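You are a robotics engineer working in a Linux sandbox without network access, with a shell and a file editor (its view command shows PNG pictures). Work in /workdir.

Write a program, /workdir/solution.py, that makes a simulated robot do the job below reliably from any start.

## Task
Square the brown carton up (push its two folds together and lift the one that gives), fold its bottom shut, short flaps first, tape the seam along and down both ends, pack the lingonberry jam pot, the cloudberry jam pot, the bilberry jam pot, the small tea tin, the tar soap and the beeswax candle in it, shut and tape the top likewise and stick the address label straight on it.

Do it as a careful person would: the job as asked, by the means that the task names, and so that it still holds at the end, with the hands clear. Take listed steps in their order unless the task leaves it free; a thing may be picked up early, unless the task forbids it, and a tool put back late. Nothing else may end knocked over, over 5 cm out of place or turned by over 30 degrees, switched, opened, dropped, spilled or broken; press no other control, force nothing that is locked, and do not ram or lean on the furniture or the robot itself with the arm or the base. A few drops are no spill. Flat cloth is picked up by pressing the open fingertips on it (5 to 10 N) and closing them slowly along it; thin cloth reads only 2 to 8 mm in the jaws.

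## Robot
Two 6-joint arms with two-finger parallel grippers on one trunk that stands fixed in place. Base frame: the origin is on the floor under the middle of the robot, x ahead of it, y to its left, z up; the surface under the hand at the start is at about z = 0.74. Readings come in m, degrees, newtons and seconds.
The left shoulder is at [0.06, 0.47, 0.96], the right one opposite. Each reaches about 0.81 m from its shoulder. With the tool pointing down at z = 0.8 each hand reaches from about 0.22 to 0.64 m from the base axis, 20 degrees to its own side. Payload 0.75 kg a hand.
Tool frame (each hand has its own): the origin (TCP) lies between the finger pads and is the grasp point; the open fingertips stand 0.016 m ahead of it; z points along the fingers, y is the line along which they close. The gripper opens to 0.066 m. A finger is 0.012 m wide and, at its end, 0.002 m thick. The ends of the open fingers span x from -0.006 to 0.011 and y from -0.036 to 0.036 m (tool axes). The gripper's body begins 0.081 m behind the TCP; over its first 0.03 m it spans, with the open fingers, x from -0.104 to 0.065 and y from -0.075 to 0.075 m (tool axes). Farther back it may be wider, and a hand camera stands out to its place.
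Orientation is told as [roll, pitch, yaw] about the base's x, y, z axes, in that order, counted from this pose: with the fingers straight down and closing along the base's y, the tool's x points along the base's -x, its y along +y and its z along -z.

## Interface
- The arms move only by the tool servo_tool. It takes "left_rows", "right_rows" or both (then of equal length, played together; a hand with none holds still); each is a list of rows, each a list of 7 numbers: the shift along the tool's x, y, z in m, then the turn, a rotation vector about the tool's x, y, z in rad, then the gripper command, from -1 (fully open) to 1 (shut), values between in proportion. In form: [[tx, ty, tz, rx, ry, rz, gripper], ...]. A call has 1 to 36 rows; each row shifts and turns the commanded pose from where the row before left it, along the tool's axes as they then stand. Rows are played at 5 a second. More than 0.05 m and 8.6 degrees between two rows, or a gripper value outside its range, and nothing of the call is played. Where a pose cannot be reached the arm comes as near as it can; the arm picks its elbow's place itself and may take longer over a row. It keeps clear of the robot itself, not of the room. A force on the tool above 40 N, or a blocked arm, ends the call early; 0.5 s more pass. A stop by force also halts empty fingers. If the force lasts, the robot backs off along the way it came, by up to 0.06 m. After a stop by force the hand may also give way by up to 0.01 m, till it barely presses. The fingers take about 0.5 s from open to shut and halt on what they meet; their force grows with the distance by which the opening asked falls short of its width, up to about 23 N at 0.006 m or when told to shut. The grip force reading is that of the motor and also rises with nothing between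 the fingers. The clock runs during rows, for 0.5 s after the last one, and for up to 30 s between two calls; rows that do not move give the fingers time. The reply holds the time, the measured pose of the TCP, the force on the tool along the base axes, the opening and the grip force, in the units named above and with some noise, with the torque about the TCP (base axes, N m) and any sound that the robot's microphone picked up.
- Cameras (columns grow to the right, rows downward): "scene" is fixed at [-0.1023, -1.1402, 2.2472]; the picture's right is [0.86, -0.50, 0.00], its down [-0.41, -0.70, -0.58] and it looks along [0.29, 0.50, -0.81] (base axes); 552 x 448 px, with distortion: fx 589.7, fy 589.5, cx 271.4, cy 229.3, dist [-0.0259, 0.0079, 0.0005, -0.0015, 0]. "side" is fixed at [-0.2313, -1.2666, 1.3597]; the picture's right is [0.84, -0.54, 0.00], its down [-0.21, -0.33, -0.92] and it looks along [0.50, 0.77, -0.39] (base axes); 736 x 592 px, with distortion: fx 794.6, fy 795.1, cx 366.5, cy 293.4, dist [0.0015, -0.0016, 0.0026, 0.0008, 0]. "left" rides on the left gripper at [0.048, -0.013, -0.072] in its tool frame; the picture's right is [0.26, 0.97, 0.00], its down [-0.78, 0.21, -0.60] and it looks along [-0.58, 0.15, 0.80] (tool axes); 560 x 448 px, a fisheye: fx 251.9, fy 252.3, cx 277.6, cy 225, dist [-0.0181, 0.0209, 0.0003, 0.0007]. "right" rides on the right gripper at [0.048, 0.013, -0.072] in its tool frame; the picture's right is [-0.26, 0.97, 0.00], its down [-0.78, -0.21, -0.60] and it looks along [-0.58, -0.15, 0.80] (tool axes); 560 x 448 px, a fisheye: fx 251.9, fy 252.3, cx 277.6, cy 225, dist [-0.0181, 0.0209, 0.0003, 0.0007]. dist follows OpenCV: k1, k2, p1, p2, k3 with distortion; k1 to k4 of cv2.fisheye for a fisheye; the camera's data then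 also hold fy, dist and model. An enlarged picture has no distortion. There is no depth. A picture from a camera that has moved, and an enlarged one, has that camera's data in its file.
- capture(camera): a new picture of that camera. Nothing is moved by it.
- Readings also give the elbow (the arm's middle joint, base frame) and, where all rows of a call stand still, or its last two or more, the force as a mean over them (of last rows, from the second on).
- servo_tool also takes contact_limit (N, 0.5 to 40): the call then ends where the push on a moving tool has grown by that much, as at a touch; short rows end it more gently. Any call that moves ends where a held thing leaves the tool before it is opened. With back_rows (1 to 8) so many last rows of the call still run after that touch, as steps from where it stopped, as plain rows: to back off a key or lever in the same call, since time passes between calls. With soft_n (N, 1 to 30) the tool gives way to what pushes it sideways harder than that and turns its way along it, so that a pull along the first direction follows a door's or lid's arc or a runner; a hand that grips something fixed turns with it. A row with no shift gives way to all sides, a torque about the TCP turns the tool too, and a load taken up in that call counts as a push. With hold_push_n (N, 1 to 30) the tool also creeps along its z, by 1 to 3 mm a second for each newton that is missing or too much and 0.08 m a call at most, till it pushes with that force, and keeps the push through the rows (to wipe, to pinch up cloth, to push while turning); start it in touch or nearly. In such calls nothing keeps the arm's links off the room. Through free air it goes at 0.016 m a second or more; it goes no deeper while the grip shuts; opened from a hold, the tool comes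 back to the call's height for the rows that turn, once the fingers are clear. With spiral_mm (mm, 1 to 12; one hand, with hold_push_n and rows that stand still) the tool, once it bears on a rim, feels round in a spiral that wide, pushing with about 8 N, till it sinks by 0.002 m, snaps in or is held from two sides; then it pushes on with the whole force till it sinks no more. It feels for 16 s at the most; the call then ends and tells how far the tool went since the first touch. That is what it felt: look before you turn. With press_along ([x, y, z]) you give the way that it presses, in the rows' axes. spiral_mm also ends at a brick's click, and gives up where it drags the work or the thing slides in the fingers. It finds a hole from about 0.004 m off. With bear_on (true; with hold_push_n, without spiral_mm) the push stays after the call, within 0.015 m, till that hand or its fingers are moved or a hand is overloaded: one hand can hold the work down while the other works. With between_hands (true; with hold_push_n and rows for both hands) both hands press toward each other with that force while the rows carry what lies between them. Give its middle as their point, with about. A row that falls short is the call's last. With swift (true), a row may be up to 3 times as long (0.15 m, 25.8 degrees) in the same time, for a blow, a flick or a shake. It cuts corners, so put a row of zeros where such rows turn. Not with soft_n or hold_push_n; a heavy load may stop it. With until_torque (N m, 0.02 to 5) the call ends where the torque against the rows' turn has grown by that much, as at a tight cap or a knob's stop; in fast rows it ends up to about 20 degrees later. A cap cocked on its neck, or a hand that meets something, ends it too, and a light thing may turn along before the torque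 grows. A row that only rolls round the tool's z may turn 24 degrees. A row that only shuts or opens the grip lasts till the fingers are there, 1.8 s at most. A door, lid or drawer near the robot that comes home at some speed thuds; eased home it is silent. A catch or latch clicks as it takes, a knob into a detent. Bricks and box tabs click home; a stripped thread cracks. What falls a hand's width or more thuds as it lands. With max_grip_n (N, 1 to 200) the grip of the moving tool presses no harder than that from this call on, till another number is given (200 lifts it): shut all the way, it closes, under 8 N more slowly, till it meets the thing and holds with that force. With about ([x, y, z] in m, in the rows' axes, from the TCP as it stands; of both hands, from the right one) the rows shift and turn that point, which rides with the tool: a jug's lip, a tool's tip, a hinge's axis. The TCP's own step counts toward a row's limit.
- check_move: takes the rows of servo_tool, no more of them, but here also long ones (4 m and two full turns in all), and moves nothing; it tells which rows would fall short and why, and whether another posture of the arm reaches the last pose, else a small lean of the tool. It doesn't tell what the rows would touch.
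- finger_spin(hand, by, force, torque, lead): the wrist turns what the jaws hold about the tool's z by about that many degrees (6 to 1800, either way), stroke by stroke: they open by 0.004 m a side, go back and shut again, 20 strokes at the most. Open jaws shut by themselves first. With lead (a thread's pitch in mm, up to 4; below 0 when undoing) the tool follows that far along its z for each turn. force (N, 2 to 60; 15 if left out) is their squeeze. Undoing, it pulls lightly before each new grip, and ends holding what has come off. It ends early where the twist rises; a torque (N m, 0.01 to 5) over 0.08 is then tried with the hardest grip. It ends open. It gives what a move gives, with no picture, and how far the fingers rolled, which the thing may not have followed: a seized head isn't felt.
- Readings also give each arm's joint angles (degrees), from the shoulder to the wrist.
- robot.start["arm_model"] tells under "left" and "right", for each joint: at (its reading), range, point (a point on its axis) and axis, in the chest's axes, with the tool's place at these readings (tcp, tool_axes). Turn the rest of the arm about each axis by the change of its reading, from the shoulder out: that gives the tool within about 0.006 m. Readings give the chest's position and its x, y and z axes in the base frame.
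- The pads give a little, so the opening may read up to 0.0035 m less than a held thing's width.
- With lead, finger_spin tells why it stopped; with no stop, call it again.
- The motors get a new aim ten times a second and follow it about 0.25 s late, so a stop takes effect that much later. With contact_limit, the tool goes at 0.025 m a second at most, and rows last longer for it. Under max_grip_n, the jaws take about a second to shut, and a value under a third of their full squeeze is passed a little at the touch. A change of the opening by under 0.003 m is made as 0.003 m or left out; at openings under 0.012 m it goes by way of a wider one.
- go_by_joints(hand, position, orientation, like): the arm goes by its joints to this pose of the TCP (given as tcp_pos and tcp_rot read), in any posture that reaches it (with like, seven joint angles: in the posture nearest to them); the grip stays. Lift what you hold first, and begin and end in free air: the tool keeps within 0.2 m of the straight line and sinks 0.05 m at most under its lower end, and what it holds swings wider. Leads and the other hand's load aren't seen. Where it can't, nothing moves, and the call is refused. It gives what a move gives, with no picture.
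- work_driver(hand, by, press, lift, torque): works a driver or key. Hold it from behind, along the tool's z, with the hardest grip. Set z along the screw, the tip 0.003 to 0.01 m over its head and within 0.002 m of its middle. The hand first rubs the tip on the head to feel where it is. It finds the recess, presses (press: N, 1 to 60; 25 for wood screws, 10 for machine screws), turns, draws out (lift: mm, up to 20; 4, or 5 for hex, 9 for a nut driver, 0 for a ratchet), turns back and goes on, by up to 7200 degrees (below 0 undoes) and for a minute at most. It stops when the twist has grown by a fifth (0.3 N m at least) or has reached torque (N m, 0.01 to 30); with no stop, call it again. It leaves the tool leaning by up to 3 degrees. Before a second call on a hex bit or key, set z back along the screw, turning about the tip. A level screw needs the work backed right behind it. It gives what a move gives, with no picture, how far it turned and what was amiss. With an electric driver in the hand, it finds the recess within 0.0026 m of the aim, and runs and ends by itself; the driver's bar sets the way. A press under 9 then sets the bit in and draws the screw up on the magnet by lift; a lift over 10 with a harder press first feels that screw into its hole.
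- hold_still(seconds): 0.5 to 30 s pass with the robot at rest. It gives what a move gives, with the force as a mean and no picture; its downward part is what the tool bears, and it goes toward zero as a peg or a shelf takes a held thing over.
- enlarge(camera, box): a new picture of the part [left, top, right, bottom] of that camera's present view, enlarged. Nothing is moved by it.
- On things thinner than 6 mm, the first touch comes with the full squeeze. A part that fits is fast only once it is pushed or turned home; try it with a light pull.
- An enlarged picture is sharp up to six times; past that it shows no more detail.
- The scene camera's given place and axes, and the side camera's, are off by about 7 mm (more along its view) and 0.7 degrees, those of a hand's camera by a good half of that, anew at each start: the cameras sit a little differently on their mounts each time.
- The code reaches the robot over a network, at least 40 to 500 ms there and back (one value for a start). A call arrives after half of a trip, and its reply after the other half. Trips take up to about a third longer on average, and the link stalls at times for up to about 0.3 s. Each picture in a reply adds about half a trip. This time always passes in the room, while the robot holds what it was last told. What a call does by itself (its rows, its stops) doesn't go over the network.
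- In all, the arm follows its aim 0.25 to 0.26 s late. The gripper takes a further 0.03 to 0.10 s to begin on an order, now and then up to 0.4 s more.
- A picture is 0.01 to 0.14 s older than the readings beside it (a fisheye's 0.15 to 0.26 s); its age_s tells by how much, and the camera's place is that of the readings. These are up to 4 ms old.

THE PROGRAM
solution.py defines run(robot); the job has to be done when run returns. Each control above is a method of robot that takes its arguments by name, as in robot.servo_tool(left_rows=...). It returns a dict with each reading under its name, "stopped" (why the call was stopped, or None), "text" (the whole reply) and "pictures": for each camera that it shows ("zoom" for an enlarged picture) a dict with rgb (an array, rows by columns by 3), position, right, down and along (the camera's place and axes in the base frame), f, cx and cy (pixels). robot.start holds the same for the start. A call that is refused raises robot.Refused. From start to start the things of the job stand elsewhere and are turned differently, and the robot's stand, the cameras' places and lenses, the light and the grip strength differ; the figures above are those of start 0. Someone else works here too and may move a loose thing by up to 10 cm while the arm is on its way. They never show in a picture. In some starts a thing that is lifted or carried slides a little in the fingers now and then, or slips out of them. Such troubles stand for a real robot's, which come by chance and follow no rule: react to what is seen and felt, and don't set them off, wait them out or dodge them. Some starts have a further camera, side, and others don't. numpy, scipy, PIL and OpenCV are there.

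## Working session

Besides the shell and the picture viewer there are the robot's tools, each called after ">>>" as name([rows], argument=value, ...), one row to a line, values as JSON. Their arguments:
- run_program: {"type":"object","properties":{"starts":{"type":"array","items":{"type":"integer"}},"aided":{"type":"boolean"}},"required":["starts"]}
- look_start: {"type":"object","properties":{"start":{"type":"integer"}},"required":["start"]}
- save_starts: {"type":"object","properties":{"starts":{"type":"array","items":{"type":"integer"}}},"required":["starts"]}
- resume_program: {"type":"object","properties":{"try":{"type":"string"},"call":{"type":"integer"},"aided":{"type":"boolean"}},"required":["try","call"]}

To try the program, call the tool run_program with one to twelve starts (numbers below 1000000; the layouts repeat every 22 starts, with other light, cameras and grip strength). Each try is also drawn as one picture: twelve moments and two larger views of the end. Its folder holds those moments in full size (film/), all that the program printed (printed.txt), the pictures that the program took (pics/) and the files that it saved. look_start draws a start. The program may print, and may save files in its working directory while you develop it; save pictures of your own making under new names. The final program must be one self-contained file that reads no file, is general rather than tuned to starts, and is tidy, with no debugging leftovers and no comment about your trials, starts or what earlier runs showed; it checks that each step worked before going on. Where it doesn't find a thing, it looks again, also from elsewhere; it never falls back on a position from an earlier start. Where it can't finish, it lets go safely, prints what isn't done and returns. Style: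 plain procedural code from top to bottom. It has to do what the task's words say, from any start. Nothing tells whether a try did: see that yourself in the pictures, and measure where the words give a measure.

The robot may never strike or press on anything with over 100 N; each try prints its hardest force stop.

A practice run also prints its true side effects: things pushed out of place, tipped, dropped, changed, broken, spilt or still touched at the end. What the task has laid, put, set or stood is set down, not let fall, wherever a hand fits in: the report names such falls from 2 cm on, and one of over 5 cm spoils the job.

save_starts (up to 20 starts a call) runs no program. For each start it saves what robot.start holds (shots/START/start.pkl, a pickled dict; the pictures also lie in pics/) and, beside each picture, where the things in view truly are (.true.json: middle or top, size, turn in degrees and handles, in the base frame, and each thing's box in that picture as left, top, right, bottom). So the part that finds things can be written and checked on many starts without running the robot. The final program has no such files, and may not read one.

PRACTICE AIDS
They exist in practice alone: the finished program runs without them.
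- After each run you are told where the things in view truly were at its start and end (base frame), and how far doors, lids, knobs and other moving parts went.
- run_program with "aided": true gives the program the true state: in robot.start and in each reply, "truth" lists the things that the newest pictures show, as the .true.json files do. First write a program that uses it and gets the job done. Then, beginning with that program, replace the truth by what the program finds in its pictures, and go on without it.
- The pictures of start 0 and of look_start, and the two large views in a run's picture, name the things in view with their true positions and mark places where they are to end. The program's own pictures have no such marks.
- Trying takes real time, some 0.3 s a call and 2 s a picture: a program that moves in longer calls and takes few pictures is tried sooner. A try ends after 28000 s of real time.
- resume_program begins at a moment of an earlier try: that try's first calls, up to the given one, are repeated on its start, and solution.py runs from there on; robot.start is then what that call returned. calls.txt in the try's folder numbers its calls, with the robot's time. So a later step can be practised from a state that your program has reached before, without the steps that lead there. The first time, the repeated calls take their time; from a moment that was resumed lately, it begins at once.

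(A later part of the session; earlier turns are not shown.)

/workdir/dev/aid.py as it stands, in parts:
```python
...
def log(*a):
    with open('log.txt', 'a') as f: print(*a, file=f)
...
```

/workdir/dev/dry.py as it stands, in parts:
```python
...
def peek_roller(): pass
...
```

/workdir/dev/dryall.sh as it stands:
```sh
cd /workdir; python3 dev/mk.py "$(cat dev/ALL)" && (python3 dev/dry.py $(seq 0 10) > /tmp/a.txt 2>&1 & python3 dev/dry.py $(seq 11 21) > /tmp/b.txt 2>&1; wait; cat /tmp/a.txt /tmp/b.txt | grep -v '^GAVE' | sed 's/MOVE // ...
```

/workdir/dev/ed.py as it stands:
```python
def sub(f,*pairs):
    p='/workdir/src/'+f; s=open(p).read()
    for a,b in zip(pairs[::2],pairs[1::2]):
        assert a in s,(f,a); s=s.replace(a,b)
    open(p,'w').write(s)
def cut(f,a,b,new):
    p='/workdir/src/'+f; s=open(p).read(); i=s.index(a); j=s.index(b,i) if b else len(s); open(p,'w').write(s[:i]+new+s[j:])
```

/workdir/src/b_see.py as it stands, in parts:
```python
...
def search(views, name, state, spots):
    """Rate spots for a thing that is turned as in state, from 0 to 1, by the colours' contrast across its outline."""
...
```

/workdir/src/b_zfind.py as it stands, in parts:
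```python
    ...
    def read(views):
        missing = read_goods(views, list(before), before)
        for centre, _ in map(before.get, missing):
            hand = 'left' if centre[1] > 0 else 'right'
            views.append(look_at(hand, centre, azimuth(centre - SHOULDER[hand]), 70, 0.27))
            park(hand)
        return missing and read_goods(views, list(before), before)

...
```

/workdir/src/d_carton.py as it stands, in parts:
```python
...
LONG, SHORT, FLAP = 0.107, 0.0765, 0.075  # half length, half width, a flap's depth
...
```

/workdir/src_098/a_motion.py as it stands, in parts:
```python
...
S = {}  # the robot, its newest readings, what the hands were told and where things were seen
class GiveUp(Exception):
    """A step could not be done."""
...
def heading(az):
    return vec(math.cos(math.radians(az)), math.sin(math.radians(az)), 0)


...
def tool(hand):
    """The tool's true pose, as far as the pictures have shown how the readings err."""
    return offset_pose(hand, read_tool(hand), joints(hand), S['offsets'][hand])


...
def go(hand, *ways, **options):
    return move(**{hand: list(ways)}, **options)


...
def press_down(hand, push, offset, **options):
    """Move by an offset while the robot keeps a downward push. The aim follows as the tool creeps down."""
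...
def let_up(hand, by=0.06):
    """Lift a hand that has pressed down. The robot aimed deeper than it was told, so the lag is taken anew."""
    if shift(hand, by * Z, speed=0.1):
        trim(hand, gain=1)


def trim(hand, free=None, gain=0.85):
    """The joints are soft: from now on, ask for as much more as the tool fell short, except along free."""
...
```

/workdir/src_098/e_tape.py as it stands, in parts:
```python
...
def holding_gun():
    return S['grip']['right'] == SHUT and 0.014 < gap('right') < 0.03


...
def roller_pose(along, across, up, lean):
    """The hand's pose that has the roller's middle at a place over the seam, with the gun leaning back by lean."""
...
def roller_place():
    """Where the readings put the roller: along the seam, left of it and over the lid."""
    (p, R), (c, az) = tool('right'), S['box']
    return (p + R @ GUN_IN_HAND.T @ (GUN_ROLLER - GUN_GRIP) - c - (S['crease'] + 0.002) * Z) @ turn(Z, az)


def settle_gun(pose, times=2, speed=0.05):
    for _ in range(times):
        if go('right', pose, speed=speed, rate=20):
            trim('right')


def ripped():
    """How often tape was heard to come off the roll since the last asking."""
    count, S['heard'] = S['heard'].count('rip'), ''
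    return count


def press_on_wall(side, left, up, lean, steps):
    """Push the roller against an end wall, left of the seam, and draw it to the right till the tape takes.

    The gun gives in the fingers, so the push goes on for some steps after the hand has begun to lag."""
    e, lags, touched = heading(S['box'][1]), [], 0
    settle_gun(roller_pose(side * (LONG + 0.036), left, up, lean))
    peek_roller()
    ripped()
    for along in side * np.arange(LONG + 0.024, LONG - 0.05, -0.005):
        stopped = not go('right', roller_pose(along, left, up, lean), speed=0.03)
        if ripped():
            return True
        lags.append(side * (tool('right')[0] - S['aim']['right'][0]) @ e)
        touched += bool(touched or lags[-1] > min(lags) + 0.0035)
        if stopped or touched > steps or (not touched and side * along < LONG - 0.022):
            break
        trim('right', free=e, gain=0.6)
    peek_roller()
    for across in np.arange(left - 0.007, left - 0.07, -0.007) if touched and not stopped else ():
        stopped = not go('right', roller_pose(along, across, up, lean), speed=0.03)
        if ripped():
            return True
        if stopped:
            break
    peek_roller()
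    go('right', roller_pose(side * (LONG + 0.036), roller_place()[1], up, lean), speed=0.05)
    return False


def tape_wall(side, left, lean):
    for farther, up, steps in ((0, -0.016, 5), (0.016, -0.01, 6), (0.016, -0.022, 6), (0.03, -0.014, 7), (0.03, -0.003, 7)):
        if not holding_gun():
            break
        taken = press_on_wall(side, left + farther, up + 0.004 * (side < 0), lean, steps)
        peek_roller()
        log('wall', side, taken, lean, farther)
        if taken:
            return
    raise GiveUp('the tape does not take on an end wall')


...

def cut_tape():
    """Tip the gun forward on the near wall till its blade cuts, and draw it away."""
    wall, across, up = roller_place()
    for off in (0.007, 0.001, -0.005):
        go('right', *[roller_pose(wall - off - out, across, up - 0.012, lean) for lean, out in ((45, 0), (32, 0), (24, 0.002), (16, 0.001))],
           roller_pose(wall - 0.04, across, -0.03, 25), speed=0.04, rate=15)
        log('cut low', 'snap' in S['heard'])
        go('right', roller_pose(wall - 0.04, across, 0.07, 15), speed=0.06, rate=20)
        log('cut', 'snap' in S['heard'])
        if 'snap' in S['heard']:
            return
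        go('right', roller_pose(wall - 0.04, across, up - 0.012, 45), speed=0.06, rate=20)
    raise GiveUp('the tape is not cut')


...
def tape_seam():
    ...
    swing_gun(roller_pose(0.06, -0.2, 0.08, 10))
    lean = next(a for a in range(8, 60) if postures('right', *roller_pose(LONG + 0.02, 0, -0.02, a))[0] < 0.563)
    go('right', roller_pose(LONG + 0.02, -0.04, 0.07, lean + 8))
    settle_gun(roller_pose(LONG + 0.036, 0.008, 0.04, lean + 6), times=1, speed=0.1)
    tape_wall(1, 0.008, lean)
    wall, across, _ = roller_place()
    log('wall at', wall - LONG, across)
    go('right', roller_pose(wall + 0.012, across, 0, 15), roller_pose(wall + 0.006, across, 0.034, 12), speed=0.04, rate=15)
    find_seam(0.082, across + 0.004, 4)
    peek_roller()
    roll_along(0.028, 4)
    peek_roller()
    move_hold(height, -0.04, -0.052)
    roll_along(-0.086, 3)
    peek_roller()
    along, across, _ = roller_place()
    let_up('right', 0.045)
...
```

```bash
cd /workdir; cat > dev/rl.py <<'EOF'
import re,sys,glob
for d in sorted(g for p in sys.argv[1:] for g in glob.glob(f'/workdir/runs/{p}*/log.txt')):
    L=open(d).read().split('\n'); on=False; row=[]
    for l in L+['==== x']:
        if l.startswith('===='):
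            if on: print(d.split('/')[-2][2:].replace('_start','_'),' '.join(row))
            on='tape_seam' in l; row=[]
        m=re.search(r'ROLLER true \[([^]]*)\] lean (\S+) tilt (\S+) yaw (\S+) read \[([^]]*)\]',l)
        if m:
            t=[float(x) for x in m[1].split()]; r=[float(x) for x in m[5].split()]
            row.append('%d/%d@%s'%(t[1],t[1]-r[1],m[3]))
        if 'top found' in l: row.append('<F%s>'%l.split()[2])
        if l.startswith('wall') and 'at' not in l: row.append('<W%s%s>'%(l.split()[1].replace('1',''),l.split()[2][0]))
        if 'GAVE' in l: row.append('GAVE')
EOF
python3 dev/rl.py 099 095
```

```text
5_46 14/6@101 8/3@100 <WT> 15/2@101 <F0> 13/1@101 6/0@100 7/2@100 20/2@88 20/3@90 13/1@92 <W-T>
5_46 16/8@101 13/7@101 <WT> 22/6@102 <F3> 7/7@103 -7/5@101 -9/5@101 5/5@89 4/3@89 <W-T>
5_47 -26/-34@90 -30/-37@89 -78/-28@92 -64/-29@92 <WF> -1/-30@91 -11/-29@91 <WT> -4/-31@92 <F0> -2/-28@93 -13/-31@91 -8/-29@92 5/-28@83 7/-30@84 <W-T>
5_47 -41/-48@85 -44/-50@85 -85/-36@90 -70/-37@90 <WF> -5/-32@90 -10/-30@91 <WT> 0/-31@92 <F0> -1/-32@92 -6/-33@92 16/-32@92 <F1> 4/-33@92 29/-32@92 <F4> -5/-34@91 -9/-34@91 4/-35@82 8/-32@83 <W-T>
5_49 -13/-20@94 -22/-26@92 -78/-25@92 -67/-25@94 <WF> 1/-27@92 -5/-25@92 <WT> -3/-28@92 <F0> -2/-26@93 -7/-27@92 16/-29@92 <F0> 7/-31@91 7/-30@91 25/-26@76 25/-30@77 9/-31@77 <W-T>
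5_49 -41/-49@89 -40/-47@89 -94/-41@89 -90/-48@89 <WF> -21/-46@88 -25/-48@87 -75/-48@88 -58/-50@89 <WF> -25/-51@86 -29/-51@86 -75/-42@89 -61/-47@90 <WF> -6/-47@87 -13/-50@86 <WT> -5/-50@88 <F0> -6/-50@88 -15/-53@87 8/-52@88 <F0> 5/-51@88 -4/-55@87 11/-53@76 15/-52@80 <W-T>
5_51 8/0@100 3/-1@99 <WT> 10/-2@100 <F0> 8/-3@100 3/-2@99 4/0@99 17/0@87 16/-1@90 <W-T>
5_51 4/-3@99 0/-4@99 <WT> 7/-5@100 <F1> 2/-4@101 -9/-5@99 -13/-6@98 1/-6@86 -1/-8@87 <W-T>
5_52 -5/-14@97 -11/-16@96 <WT> -6/-18@96 <F0> -9/-20@96 -14/-20@95 -16/-21@94 4/-23@94 <F0> -5/-22@93 11/-18@82 10/-22@84 <W-T>
5_52 -4/-12@97 -10/-18@95 <WT> -2/-17@96 <F0> -1/-17@97 -7/-16@96 -8/-16@96 5/-16@84 4/-18@85 <W-T>
5_56 -29/-37@88 -30/-38@88 -75/-29@91 -58/-34@91 <WF> -7/-35@88 -12/-33@89 <WT> 5/-25@93 <F0> 3/-25@93 -2/-25@92 0/-22@92 10/-25@84 14/-24@85 <W-T>
5_56 -21/-28@92 -23/-29@92 -70/-29@93 -50/-27@95 <WF> -2/-27@92 -5/-27@93 <WT> 1/-24@94 <F1> -13/-25@94 -29/-25@92 2/-25@94 27/-18@96 25/-17@96 <F4> -1/-17@96 -2/-18@96 11/-17@82 12/-19@82 <W-T>
5_60 13/5@101 4/2@100 <WT> 16/4@102 <F0> 14/4@102 6/4@101 9/6@101 20/5@88 18/3@90 12/3@91 <W-T>
5_60 1/-8@99 -5/-12@98 <WT> 6/-10@99 <F0> 7/-9@100 0/-9@99 0/-7@99 15/-6@87 8/-12@89 <W-T>
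5_62 11/2@100 5/2@100 <WT> 15/0@101 <F2> 2/2@102 1/3@103 24/2@101 <F3> -6/2@100 -1/5@101 12/4@88 13/4@88 <W-T>
5_62 9/-1@100 4/0@100 <WT> 12/-1@101 <F0> 11/-2@101 4/0@100 3/0@100 16/0@88 14/-3@88 <W-T>
5_64 -30/-40@89 -33/-40@88 -82/-34@90 -65/-35@91 <WF> -4/-33@90 -14/-33@90 <WT> -6/-33@91 <F0> -8/-33@91 -11/-31@91 -11/-31@90 1/-28@82 5/-29@83 <W-T>
5_64 -23/-30@91 -23/-31@91 -71/-21@94 -59/-24@95 <WF> 3/-24@93 0/-20@94 <WT> 5/-24@94 <F0> 6/-22@95 -1/-22@94 -5/-25@93 9/-24@83 7/-27@84 <W-T>
9_66 -21/-29@91 -23/-31@90 -68/-22@93 -50/-23@94 <WF> 5/-23@92 1/-19@94 <WT> 6/-22@94 <F0> 5/-22@94 0/-20@94 3/-18@94 12/-23@85 12/-23@85 <W-T>
9_66 -19/-28@91 -21/-28@91 -72/-22@93 -58/-26@94 <WF> 9/-19@94 2/-19@94 <WT> 7/-22@94 <F0> 9/-21@95 0/-22@94 -4/-25@93 8/-25@84 7/-28@85 <W-T>
9_67 11/2@100 8/2@99 <WT> 12/-2@99 <F0> 11/-3@99 3/-3@98 7/1@98 15/-2@87 14/-6@91 <W-T>
9_67 28/18@103 22/16@102 10/20@103 <WT> 22/21@105 <F4> 5/26@107 -10/23@105 -12/22@105 2/23@91 3/22@91 <W-T>
9_68 3/-4@98 2/-5@98 -1/-5@98 <WT> 8/-6@99 <F0> 7/-6@99 -1/-7@98 0/-4@98 13/-4@86 9/-10@91 <W-T>
9_68 -7/-15@97 -9/-17@96 <WT> 3/-14@98 <F1> -2/-14@99 -15/-14@97 12/-17@98 <F0> 8/-17@98 38/-16@98 59/-15@98 78/-17@98 98/-15@98 GAVE
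9_70 8/-1@100 5/1@100 <WT> 13/0@101 <F0> 12/-1@101 5/-1@100 6/0@100 20/2@87 20/2@90 12/-1@91 <W-T>
9_71 10/3@100 11/7@101 <WT> 12/4@101 <F0> 12/5@101 6/1@100 11/6@101 20/1@88 19/1@91 11/-2@92 <W-T>
9_71 30/22@104 28/23@104 11/25@105 <WT> 16/22@105 <F0> 18/25@106 11/24@105 10/24@105 24/26@91 30/29@92 13/31@93 <W-T>
9_74 7/0@100 5/1@100 <WT> 12/0@101 <F0> 11/1@101 7/2@101 10/4@101 21/4@87 20/2@90 14/2@91 <W-T>
9_74 3/-5@99 -1/-6@99 <WT> 5/-6@100 <F1> 0/-5@101 -11/-9@99 -13/-7@99 0/-6@87 -1/-9@88 <W-T>
9_77 16/8@101 10/4@100 <WT> 19/3@101 <F3> 5/7@103 -8/5@101 -9/2@101 3/1@89 5/3@90 <W-T>
9_77 10/1@100 5/1@100 <WT> 13/0@101 <F1> 9/0@102 -2/1@101 -3/1@101 11/3@89 5/-4@92 <W-T>
9_78 -35/-44@89 -41/-46@88 -93/-44@88 -91/-59@86 <WF> -32/-60@83 -39/-60@83 -82/-58@85 -68/-62@85 <WF> -33/-60@83 -40/-60@83 -92/-58@83 -83/-67@83 <WF> -28/-67@80 -34/-69@80 -83/-65@81 -64/-69@83 <WF> -27/-70@79 -33/-70@80 -85/-71@79 -65/-66@81 <WF> GAVE
9_79 -10/-17@96 -18/-23@94 -78/-25@93 -65/-26@95 <WF> 0/-27@93 -5/-26@93 <WT> 3/-27@94 <F0> 2/-27@94 -7/-29@93 -18/-41@90 10/-27@82 13/-25@86 <W-T>
9_79 9/0@100 5/-2@100 <WT> 11/-7@100 <F0> 11/-7@100 2/-5@99 0/-7@99 14/-7@86 7/-13@89 <W-T>
9_80 25/19@103 20/15@102 7/18@103 <WT> 13/14@103 <F0> 15/17@104 7/17@103 9/19@103 22/19@89 27/22@90 12/25@91 <W-T>
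```

```bash
cd /workdir; cat > /tmp/e2.py <<'EOF'
exec(open('/workdir/dev/ed.py').read())
cut('e_tape.py','def press_on_wall','def cut_tape','''def press_on_wall(side, left, up, lean, steps):
    """Push the roller against an end wall, left of the seam, and draw it to the right till the tape takes.

    The gun gives in the fingers, so the push goes on for some steps after the hand has begun to lag."""
    e, lags, touched = heading(S['box'][1]), [], 0
    settle_gun(roller_pose(side * (LONG + 0.036), left, up, lean))
    free_bias = S['bias']['right'].copy()
    peek_roller()
    ripped()
    for along in side * np.arange(LONG + 0.024, LONG - 0.05, -0.005):
        stopped = not go('right', roller_pose(along, left, up, lean), speed=0.03)
        if ripped():
            return True
        lags.append(side * (tool('right')[0] - S['aim']['right'][0]) @ e)
        touched += bool(touched or lags[-1] > min(lags) + 0.0035)
        if stopped or touched > steps or (not touched and side * along < LONG - 0.022):
            break
        trim('right', free=e, gain=0.6)
    peek_roller()
    for across in left - 0.007 * np.arange(1, 7) if touched and not stopped else ():
        stopped = not go('right', roller_pose(along, across, up, lean), speed=0.03)
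        if ripped():
            return True
        if stopped:
            break
    peek_roller()
    S['bias']['right'] = free_bias
    go('right', roller_pose(side * (LONG + 0.04), roller_place()[1], up, lean), speed=0.05)
    return False


def tape_wall(side, left, lean):
    """A gun that has swivelled in the fingers has its roller farther right than the readings say."""
    for farther, up, steps in ((0, -0.016, 5), (0.032, -0.014, 6), (0.06, -0.016, 6), (0.004, -0.023, 7), (0.036, -0.023, 7),
                               (0.004, -0.006, 7), (0.05, -0.006, 7)):
        if not holding_gun():
            break
        taken = press_on_wall(side, left + farther, up + 0.004 * (side < 0), lean, steps)
        peek_roller()
        log('wall', side, taken, lean, farther)
        if taken:
            return
    raise GiveUp('the tape does not take on an end wall')


def find_seam(along, left, push):
    """Press the roller on the lid, left of the seam, and draw it to the right till the tape takes.

    Pressed and drawn to the left, the gun would swivel in the fingers."""
    f = heading(S['box'][1] + 90)
    for onward, farther in ((0, 0), (0.005, 0.025), (0.011, 0.005), (0.011, 0.05)):
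        settle_gun(roller_pose(along - onward, left + farther, 0.03, 10))
        ripped()
        press_down('right', push, 0 * Z, rest=10)
        peek_roller()
        sunk = min(roller_place()[2] - 0.008, -0.002)
        for step in range(11 if holding_gun() else 0):
            press_down('right', push, -0.005 * f)
            if ripped():
                log('   top found', step, (roller_place() * 1000).round())
                return
            if roller_place()[2] < sunk:  # it has rolled over the box's end
                along *= 0.78
                break
        let_up('right', 0.03)
    raise GiveUp('the tape does not take on the seam')


def roll_along(to, push):
    """Roll over the lid with a steady push till the tape has taken at to. Where it doesn't, seek the seam anew."""
    e = heading(S['box'][1])
    for _ in range(6):
        press_down('right', push, 0 * Z, rest=6)
        along, left, level = roller_place()
        taken, up, track = along, level, [1, along]
        while along > taken - 0.032 and not (along < -0.085 and up < level - 0.007):
            press_down('right', push, -0.012 * e, speed=0.04)
            (along, across, up), count = roller_place(), ripped()
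            log('   top at', (roller_place() * 1000).round(), count)
            taken, left = (along, across) if count else (taken, left)
            if taken < to:
                return
            track.append(along)
            if along > track[-3] - 0.008:  # something is in its way
                break
            trim('right', free=e, gain=0.4)
        if taken < to + 0.012:
            return
        peek_roller()
        let_up('right', 0.03)
        find_seam(max(taken - 0.025, -0.096), left + 0.02, push)
        if roller_place()[0] < to:
            return
    raise GiveUp('the tape does not take all along the seam')


''')
sub('e_tape.py',"find_seam(0.082, across + 0.004, 4)","find_seam(0.082, across + 0.005, 4)")
EOF
python3 /tmp/e2.py; sed -i "s/for step in range(11/for step in range(11/" src/e_tape.py; cat dev/mk.py | head -60; cat src/g_label.py
```

```text
# mk.py 'stage;stage' [run call] : builds solution.py = src/*.py + dev/aid.py + dev/x.py ; mk.py final : src only, dev calls stripped
import sys,glob,os,re,pickle,json
src='\n\n'.join(open(f).read() for f in sorted(glob.glob('/workdir/src/*.py')))
if sys.argv[1]!='final':
    res=None
    if len(sys.argv)>2:
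        d,=glob.glob(f'/workdir/runs/{sys.argv[2] if chr(95) in sys.argv[2] else sys.argv[2]+chr(42)}'); n=int(sys.argv[3])
        k=max(k for k in (int(f.split('_')[-1][:-3]) for f in glob.glob(d+'/state_*.pk')) if k<=n); s,dev=pickle.load(open(f'{d}/state_{k}.pk','rb'))
        if k<n:
            P=[(int(os.path.basename(f).split('_')[0][1:]),f) for f in glob.glob(d+'/p[0-9]*.json')]; P=sorted(p for p in P if k<p[0]<=n+int(os.environ.get('AHEAD',0)))
            if P: s.update({a:pickle.loads(bytes.fromhex(b)) for a,b in json.load(open(P[-1][1]))['S'].items()})
            dev['n']=n; dev['sync']=True
        res=pickle.dumps((s,dev)); print(d,k,n)
    src+=open('/workdir/dev/aid.py').read()+'\n'+open('/workdir/dev/x.py').read()+open('/workdir/dev/exp.py').read()+f"\nSTAGES={sys.argv[1].split(';')!r}\nRESUME={res!r}\nPEEK={os.environ.get('PEEK','')!r}\n"
else:
    src=re.sub(r'(?m)^ *(log|peek\w*)\(.*\)\n','',src)
open(os.environ.get('OUT','/workdir/solution.py'),'w').write(src)
# ---------------------------------------------------------------- labelling

LABEL_END, LABEL_HEIGHT, LABEL_HOLD = 0.057, 0.075, 0.013  # half its length, its height on the feeder, how deep it is pinched


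def label_pose(point, az, hold, opening):
    """The fingertips at a point, one above the other, for a label that runs toward az."""
    pitch, swivel, roll = hold
    R = pointing(az, pitch, roll) @ turn(Y, swivel)
    return point - R @ vec(0.002, 0, 0.016), R, grip_for(opening)


def peeling_path(hold):
    middle, az = S['label']
    steps = ((-0.04, 0.1, 0.04), (-0.02, 0.0, 0.04), (LABEL_HOLD, 0.0, 0.04), (-0.005, 0.025, 0), (-0.04, 0.07, 0), (-0.06, 0.15, 0))
    return [label_pose(middle + (along - LABEL_END) * heading(az) + (LABEL_HEIGHT + up) * Z, az, hold, opening) for along, up, opening in steps]


def laying_path(hold, c, az):
    """The label's free end touches the lid first; the fingers then come down on an arc about it."""
    steps = ((-0.02, 0.13), (-0.02, 0.075), (-0.028, 0.048), (-0.036, 0.028), (LABEL_HOLD - LABEL_END, 0.012))
    return [label_pose(c + along * heading(az) + (LOW + up) * Z, az, hold, 0) for along, up in steps]


def plan_label(c, az):
    """The hand and its hold that can both peel the label off its feeder and lay it on a box at that place."""
    blocks, rated = fixtures() + [box_block(c, az)], []
    for hand in HANDS:
        for hold in ((pitch, swivel, roll) for pitch in (30, 38) for swivel in (0, 20, -20, 35, -35) for roll in (90, -90)):
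            peel, lay = peeling_path(hold), laying_path(hold, c, az)
            room = min([room_for(pose, blocks[4:]) for pose in peel] + [room_for(pose, blocks[:-1]) for pose in lay])
            easy = best_posture(hand, peel + lay)[0] if room > 0.012 else 0
            if easy > 2:
                rated.append((min(room, 0.025) + 0.001 * min(easy, 12) - 0.0002 * (hold[0] + abs(hold[1])), hand, hold))
    return max(rated)[1:] if rated else None


def labelling_place():
    """A place to the box's right or ahead of it where the label can be laid on it, even if the pushes miss a little."""
    c = S['box'][0]
    for slack in (0.015, 0.005):
        for ahead, y in grid((0, 0.025, 0.045, 0.065), (-0.265, -0.24, -0.215)):
            goal = vec(c[0] + ahead, y if y < c[1] - 0.015 else c[1], TABLE)
            room = clearance(goal + grid((-LONG, LONG), (-SHORT, 0, SHORT), [0]), fixtures()).min()
            if room > 0.015 and all(plan_label(goal + slack * miss, 0) for miss in (-X - Y, Y - X, 0 * X)):
                return goal
    raise GiveUp('the label is out of reach')


def push_box(hand, way, half, length, pitches):
    """Push the shut box squarely by the wall that is half away from its middle."""
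    c, d = S['box'][0], heading(way)
    first, last = c - (half + 0.028) * d + 0.06 * Z, c + (length - half) * d + 0.06 * Z
    points = (first + 0.11 * Z, first, last, last - 0.025 * d, last - 0.025 * d + 0.13 * Z)
    paths = [[tip_at(point, pointing(way, pitch)) for point in points] for pitch in pitches]
    path = max(paths, key=lambda ways: min(best_posture(hand, ways)[0], 5))
    log('push box', hand, c, length)
    park('left' if hand == 'right' else 'right')
    travel(hand, *path)
    go(hand, path[1], speed=0.1)
    trim(hand)
    go(hand, path[2], speed=0.06)
    go(hand, *path[3:])
    S['box'] = (c + length * d, 0.0)


def push_box_aside():
    ahead, left, _ = labelling_place() - S['box'][0]
    if left:
        push_box('left', -90, SHORT, -left, [35])
    if ahead:
        push_box('right', 0, LONG, ahead, [72, 80, 88])
    find_box()


def press_label():
    """Dab the label down with both fingertips, from end to end."""
    c, az = S['box']
    plans = [(hand, [tip_at(c + along * heading(az) + (LOW + 0.02) * Z, pointing(az + way, pitch), grip_for(0.04))
                     for along in (0.042, 0.014, -0.014, -0.042)])
             for hand in HANDS for way, pitch in ((0, 90), (180, 90), (0, 75))]
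    hand, dabs = max(plans, key=lambda plan: min(best_posture(*plan)[0], 15))
    park('left' if hand == 'right' else 'right')
    travel(hand, raised(dabs[0], 0.08), *dabs)
    for dab in dabs:
        go(hand, dab, speed=0.1)
        trim(hand)
        go(hand, raised(dab, -0.02 - 0.008), speed=0.04, rest=3)
        go(hand, raised(dab, 0.015), speed=0.1, rest=0)
    peek_label()
    lift_off(hand)


def label_on_feeder(hand):
    """Whether the label is seen where it was. From the side, its place along its length is not sure."""
    middle, az = S['label']
    state, support = locate([look(hand)], 'label', S['label'], 0.015, 5)
    log('   label on feeder', state, support)
    along, across, _ = np.abs((place_of(state)[0] - middle) @ turn(Z, az))
    return support > 0.6 and along < 0.028 and across < 0.012


def peel_label():
    """Pinch the label's free end and peel it off the feeder. Gives the hand and its hold."""
    deeper = 0
    for _ in range(10):
        plan = plan_label(*S['box'])
        log('label plan', plan)
        if plan is None:
            push_box_aside()
            continue
        hand, hold = plan
        park('left' if hand == 'right' else 'right')
        travel(hand, *peeling_path(hold), *laying_path(hold, *S['box']))
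        if not still_there(hand, 'label'):
            continue
        peel = [(p + deeper * heading(S['label'][1]), *rest) for p, *rest in peeling_path(hold)]
        go(hand, peel[1])
        trim(hand)
        if label_on_feeder(hand):
            go(hand, peel[1], peel[2], speed=0.04)
            set_grip(hand, SHUT, rest=5)
            log('   pinched', gap(hand))
            if gap(hand) > 0.003:  # the feeder's lip is in the fingers too
                deeper -= 0.006
                go(hand, peel[2], rest=5)
            elif go(hand, *peel[3:], speed=0.05) and not label_on_feeder(hand):
                return hand, hold
            else:
                deeper += 0.005
                continue
        go(hand, peel[1], peel[0], speed=0.06)
    raise GiveUp('the label does not come off its feeder')


def stick_label():
    hand, hold = peel_label()
    lay = laying_path(hold, *S['box'])
    go(hand, *lay[:2], speed=0.1)
    trim(hand)
    peek_label(hand)
    go(hand, *lay[2:], speed=0.03)
    press_down(hand, 3, 0 * Z, rest=7)
    peek_label(hand)
    p, R = S['aim'][hand]
    go(hand, (p + 0.006 * Z, R, grip_for(0.012)), rest=4)
    shift(hand, 0.004 * Z - 0.045 * heading(S['box'][1]), speed=0.03)
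    lift_off(hand)
    press_label()
    c, az = S['box']
    state, support = locate([look_at('right', c + LOW * Z, az, 80, 0.2)], 'stuck', (c, az), 0.04, 15)
    log('   stuck', state, support)
    if support < 0.5:
        raise GiveUp('the label is not seen on the lid')
    if abs(state[2] - az) > 10:
        raise GiveUp('the label sits askew')
```

```bash
cd /workdir; bash dev/dryall.sh 2>&1 | cut -c1-200; PEEK=roller,label python3 dev/mk.py "$(cat dev/ALL)"
```

```text
0 cpu 9 M8 P2 | label plan None | label plan ('right', (38, 0, 90)) |  661 t1386
1 cpu 5 M8 P1 | label plan None | label plan ('right', (38, 0, -90)) |  630 t1343
2 cpu 11 M8 P3 | label plan None | label plan ('right', (38, 0, 90)) |  693 t1430 23:00:30 | NEAR fix r place_carton 11 | NEAR fix r lift_tube
3 cpu 13 M7 P1 | label plan None | label plan ('right', (38, 0, -90)) |  619 t1322
4 cpu 7 M8 P2 | label plan ('right', (38, -20, 90)) |  652 t1351 23:00:50 | NEAR fix r lift_tube
5 cpu 7 M6 P2 | label plan None | label plan ('right', (38, 0, 90)) |  636 t1342 23:00:57 | NEAR fix r lift_tube
6 cpu 6 M7 P2 | label plan ('left', (30, 0, 90)) |  648 t1348
7 cpu 6 M6 P2 | label plan None | label plan ('right', (38, 0, -90)) |  629 t1327
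8 cpu 9 M9 P2 | label plan None | label plan ('right', (38, 0, -90)) |  670 t1395
9 cpu 5 M7 P1 | label plan ('left', (38, 20, 90)) |  615 t1293
10 cpu 7 M7 P2 | label plan None | label plan ('right', (38, 20, 90)) |  647 t1361 23:01:30 | NEAR fix r place_carton
11 cpu 7 M8 P1 | label plan ('left', (38, 0, 90)) |  627 t1294
12 cpu 6 M8 P2 | label plan ('left', (30, 0, 90)) |  658 t1360
13 cpu 7 M9 P2 | label plan None | label plan ('right', (38, 20, 90)) |  671 t1411
14 cpu 7 M8 P1 | label plan ('left', (38, 0, 90)) |  628 t1315
15 cpu 9 M8 P2 | label plan None | label plan ('right', (38, 0, 90)) |  665 t1383
16 cpu 6 M8 P2 | label plan ('left', (30, 35, 90)) |  654 t1363 23:00:46 | E r pick_up -2 | E r carry -2
17 cpu 6 M7 P2 | label plan ('left', (38, 35, 90)) |  644 t1342
18 cpu 7 M8 P1 | label plan ('left', (30, 0, 90)) |  631 t1328
19 cpu 8 M7 P2 | label plan ('left', (30, 35, 90)) |  645 t1353 23:01:08 | NEAR fix r place_carton
20 cpu 7 M8 P2 | label plan None | label plan ('right', (38, 0, 90)) |  665 t1370 23:01:14 | NEAR small r place_carton 0 | NEAR fix r lift_tube
21 cpu 6 M8 P1 | label plan None | label plan ('right', (38, 0, 90)) |  637 t1358
```

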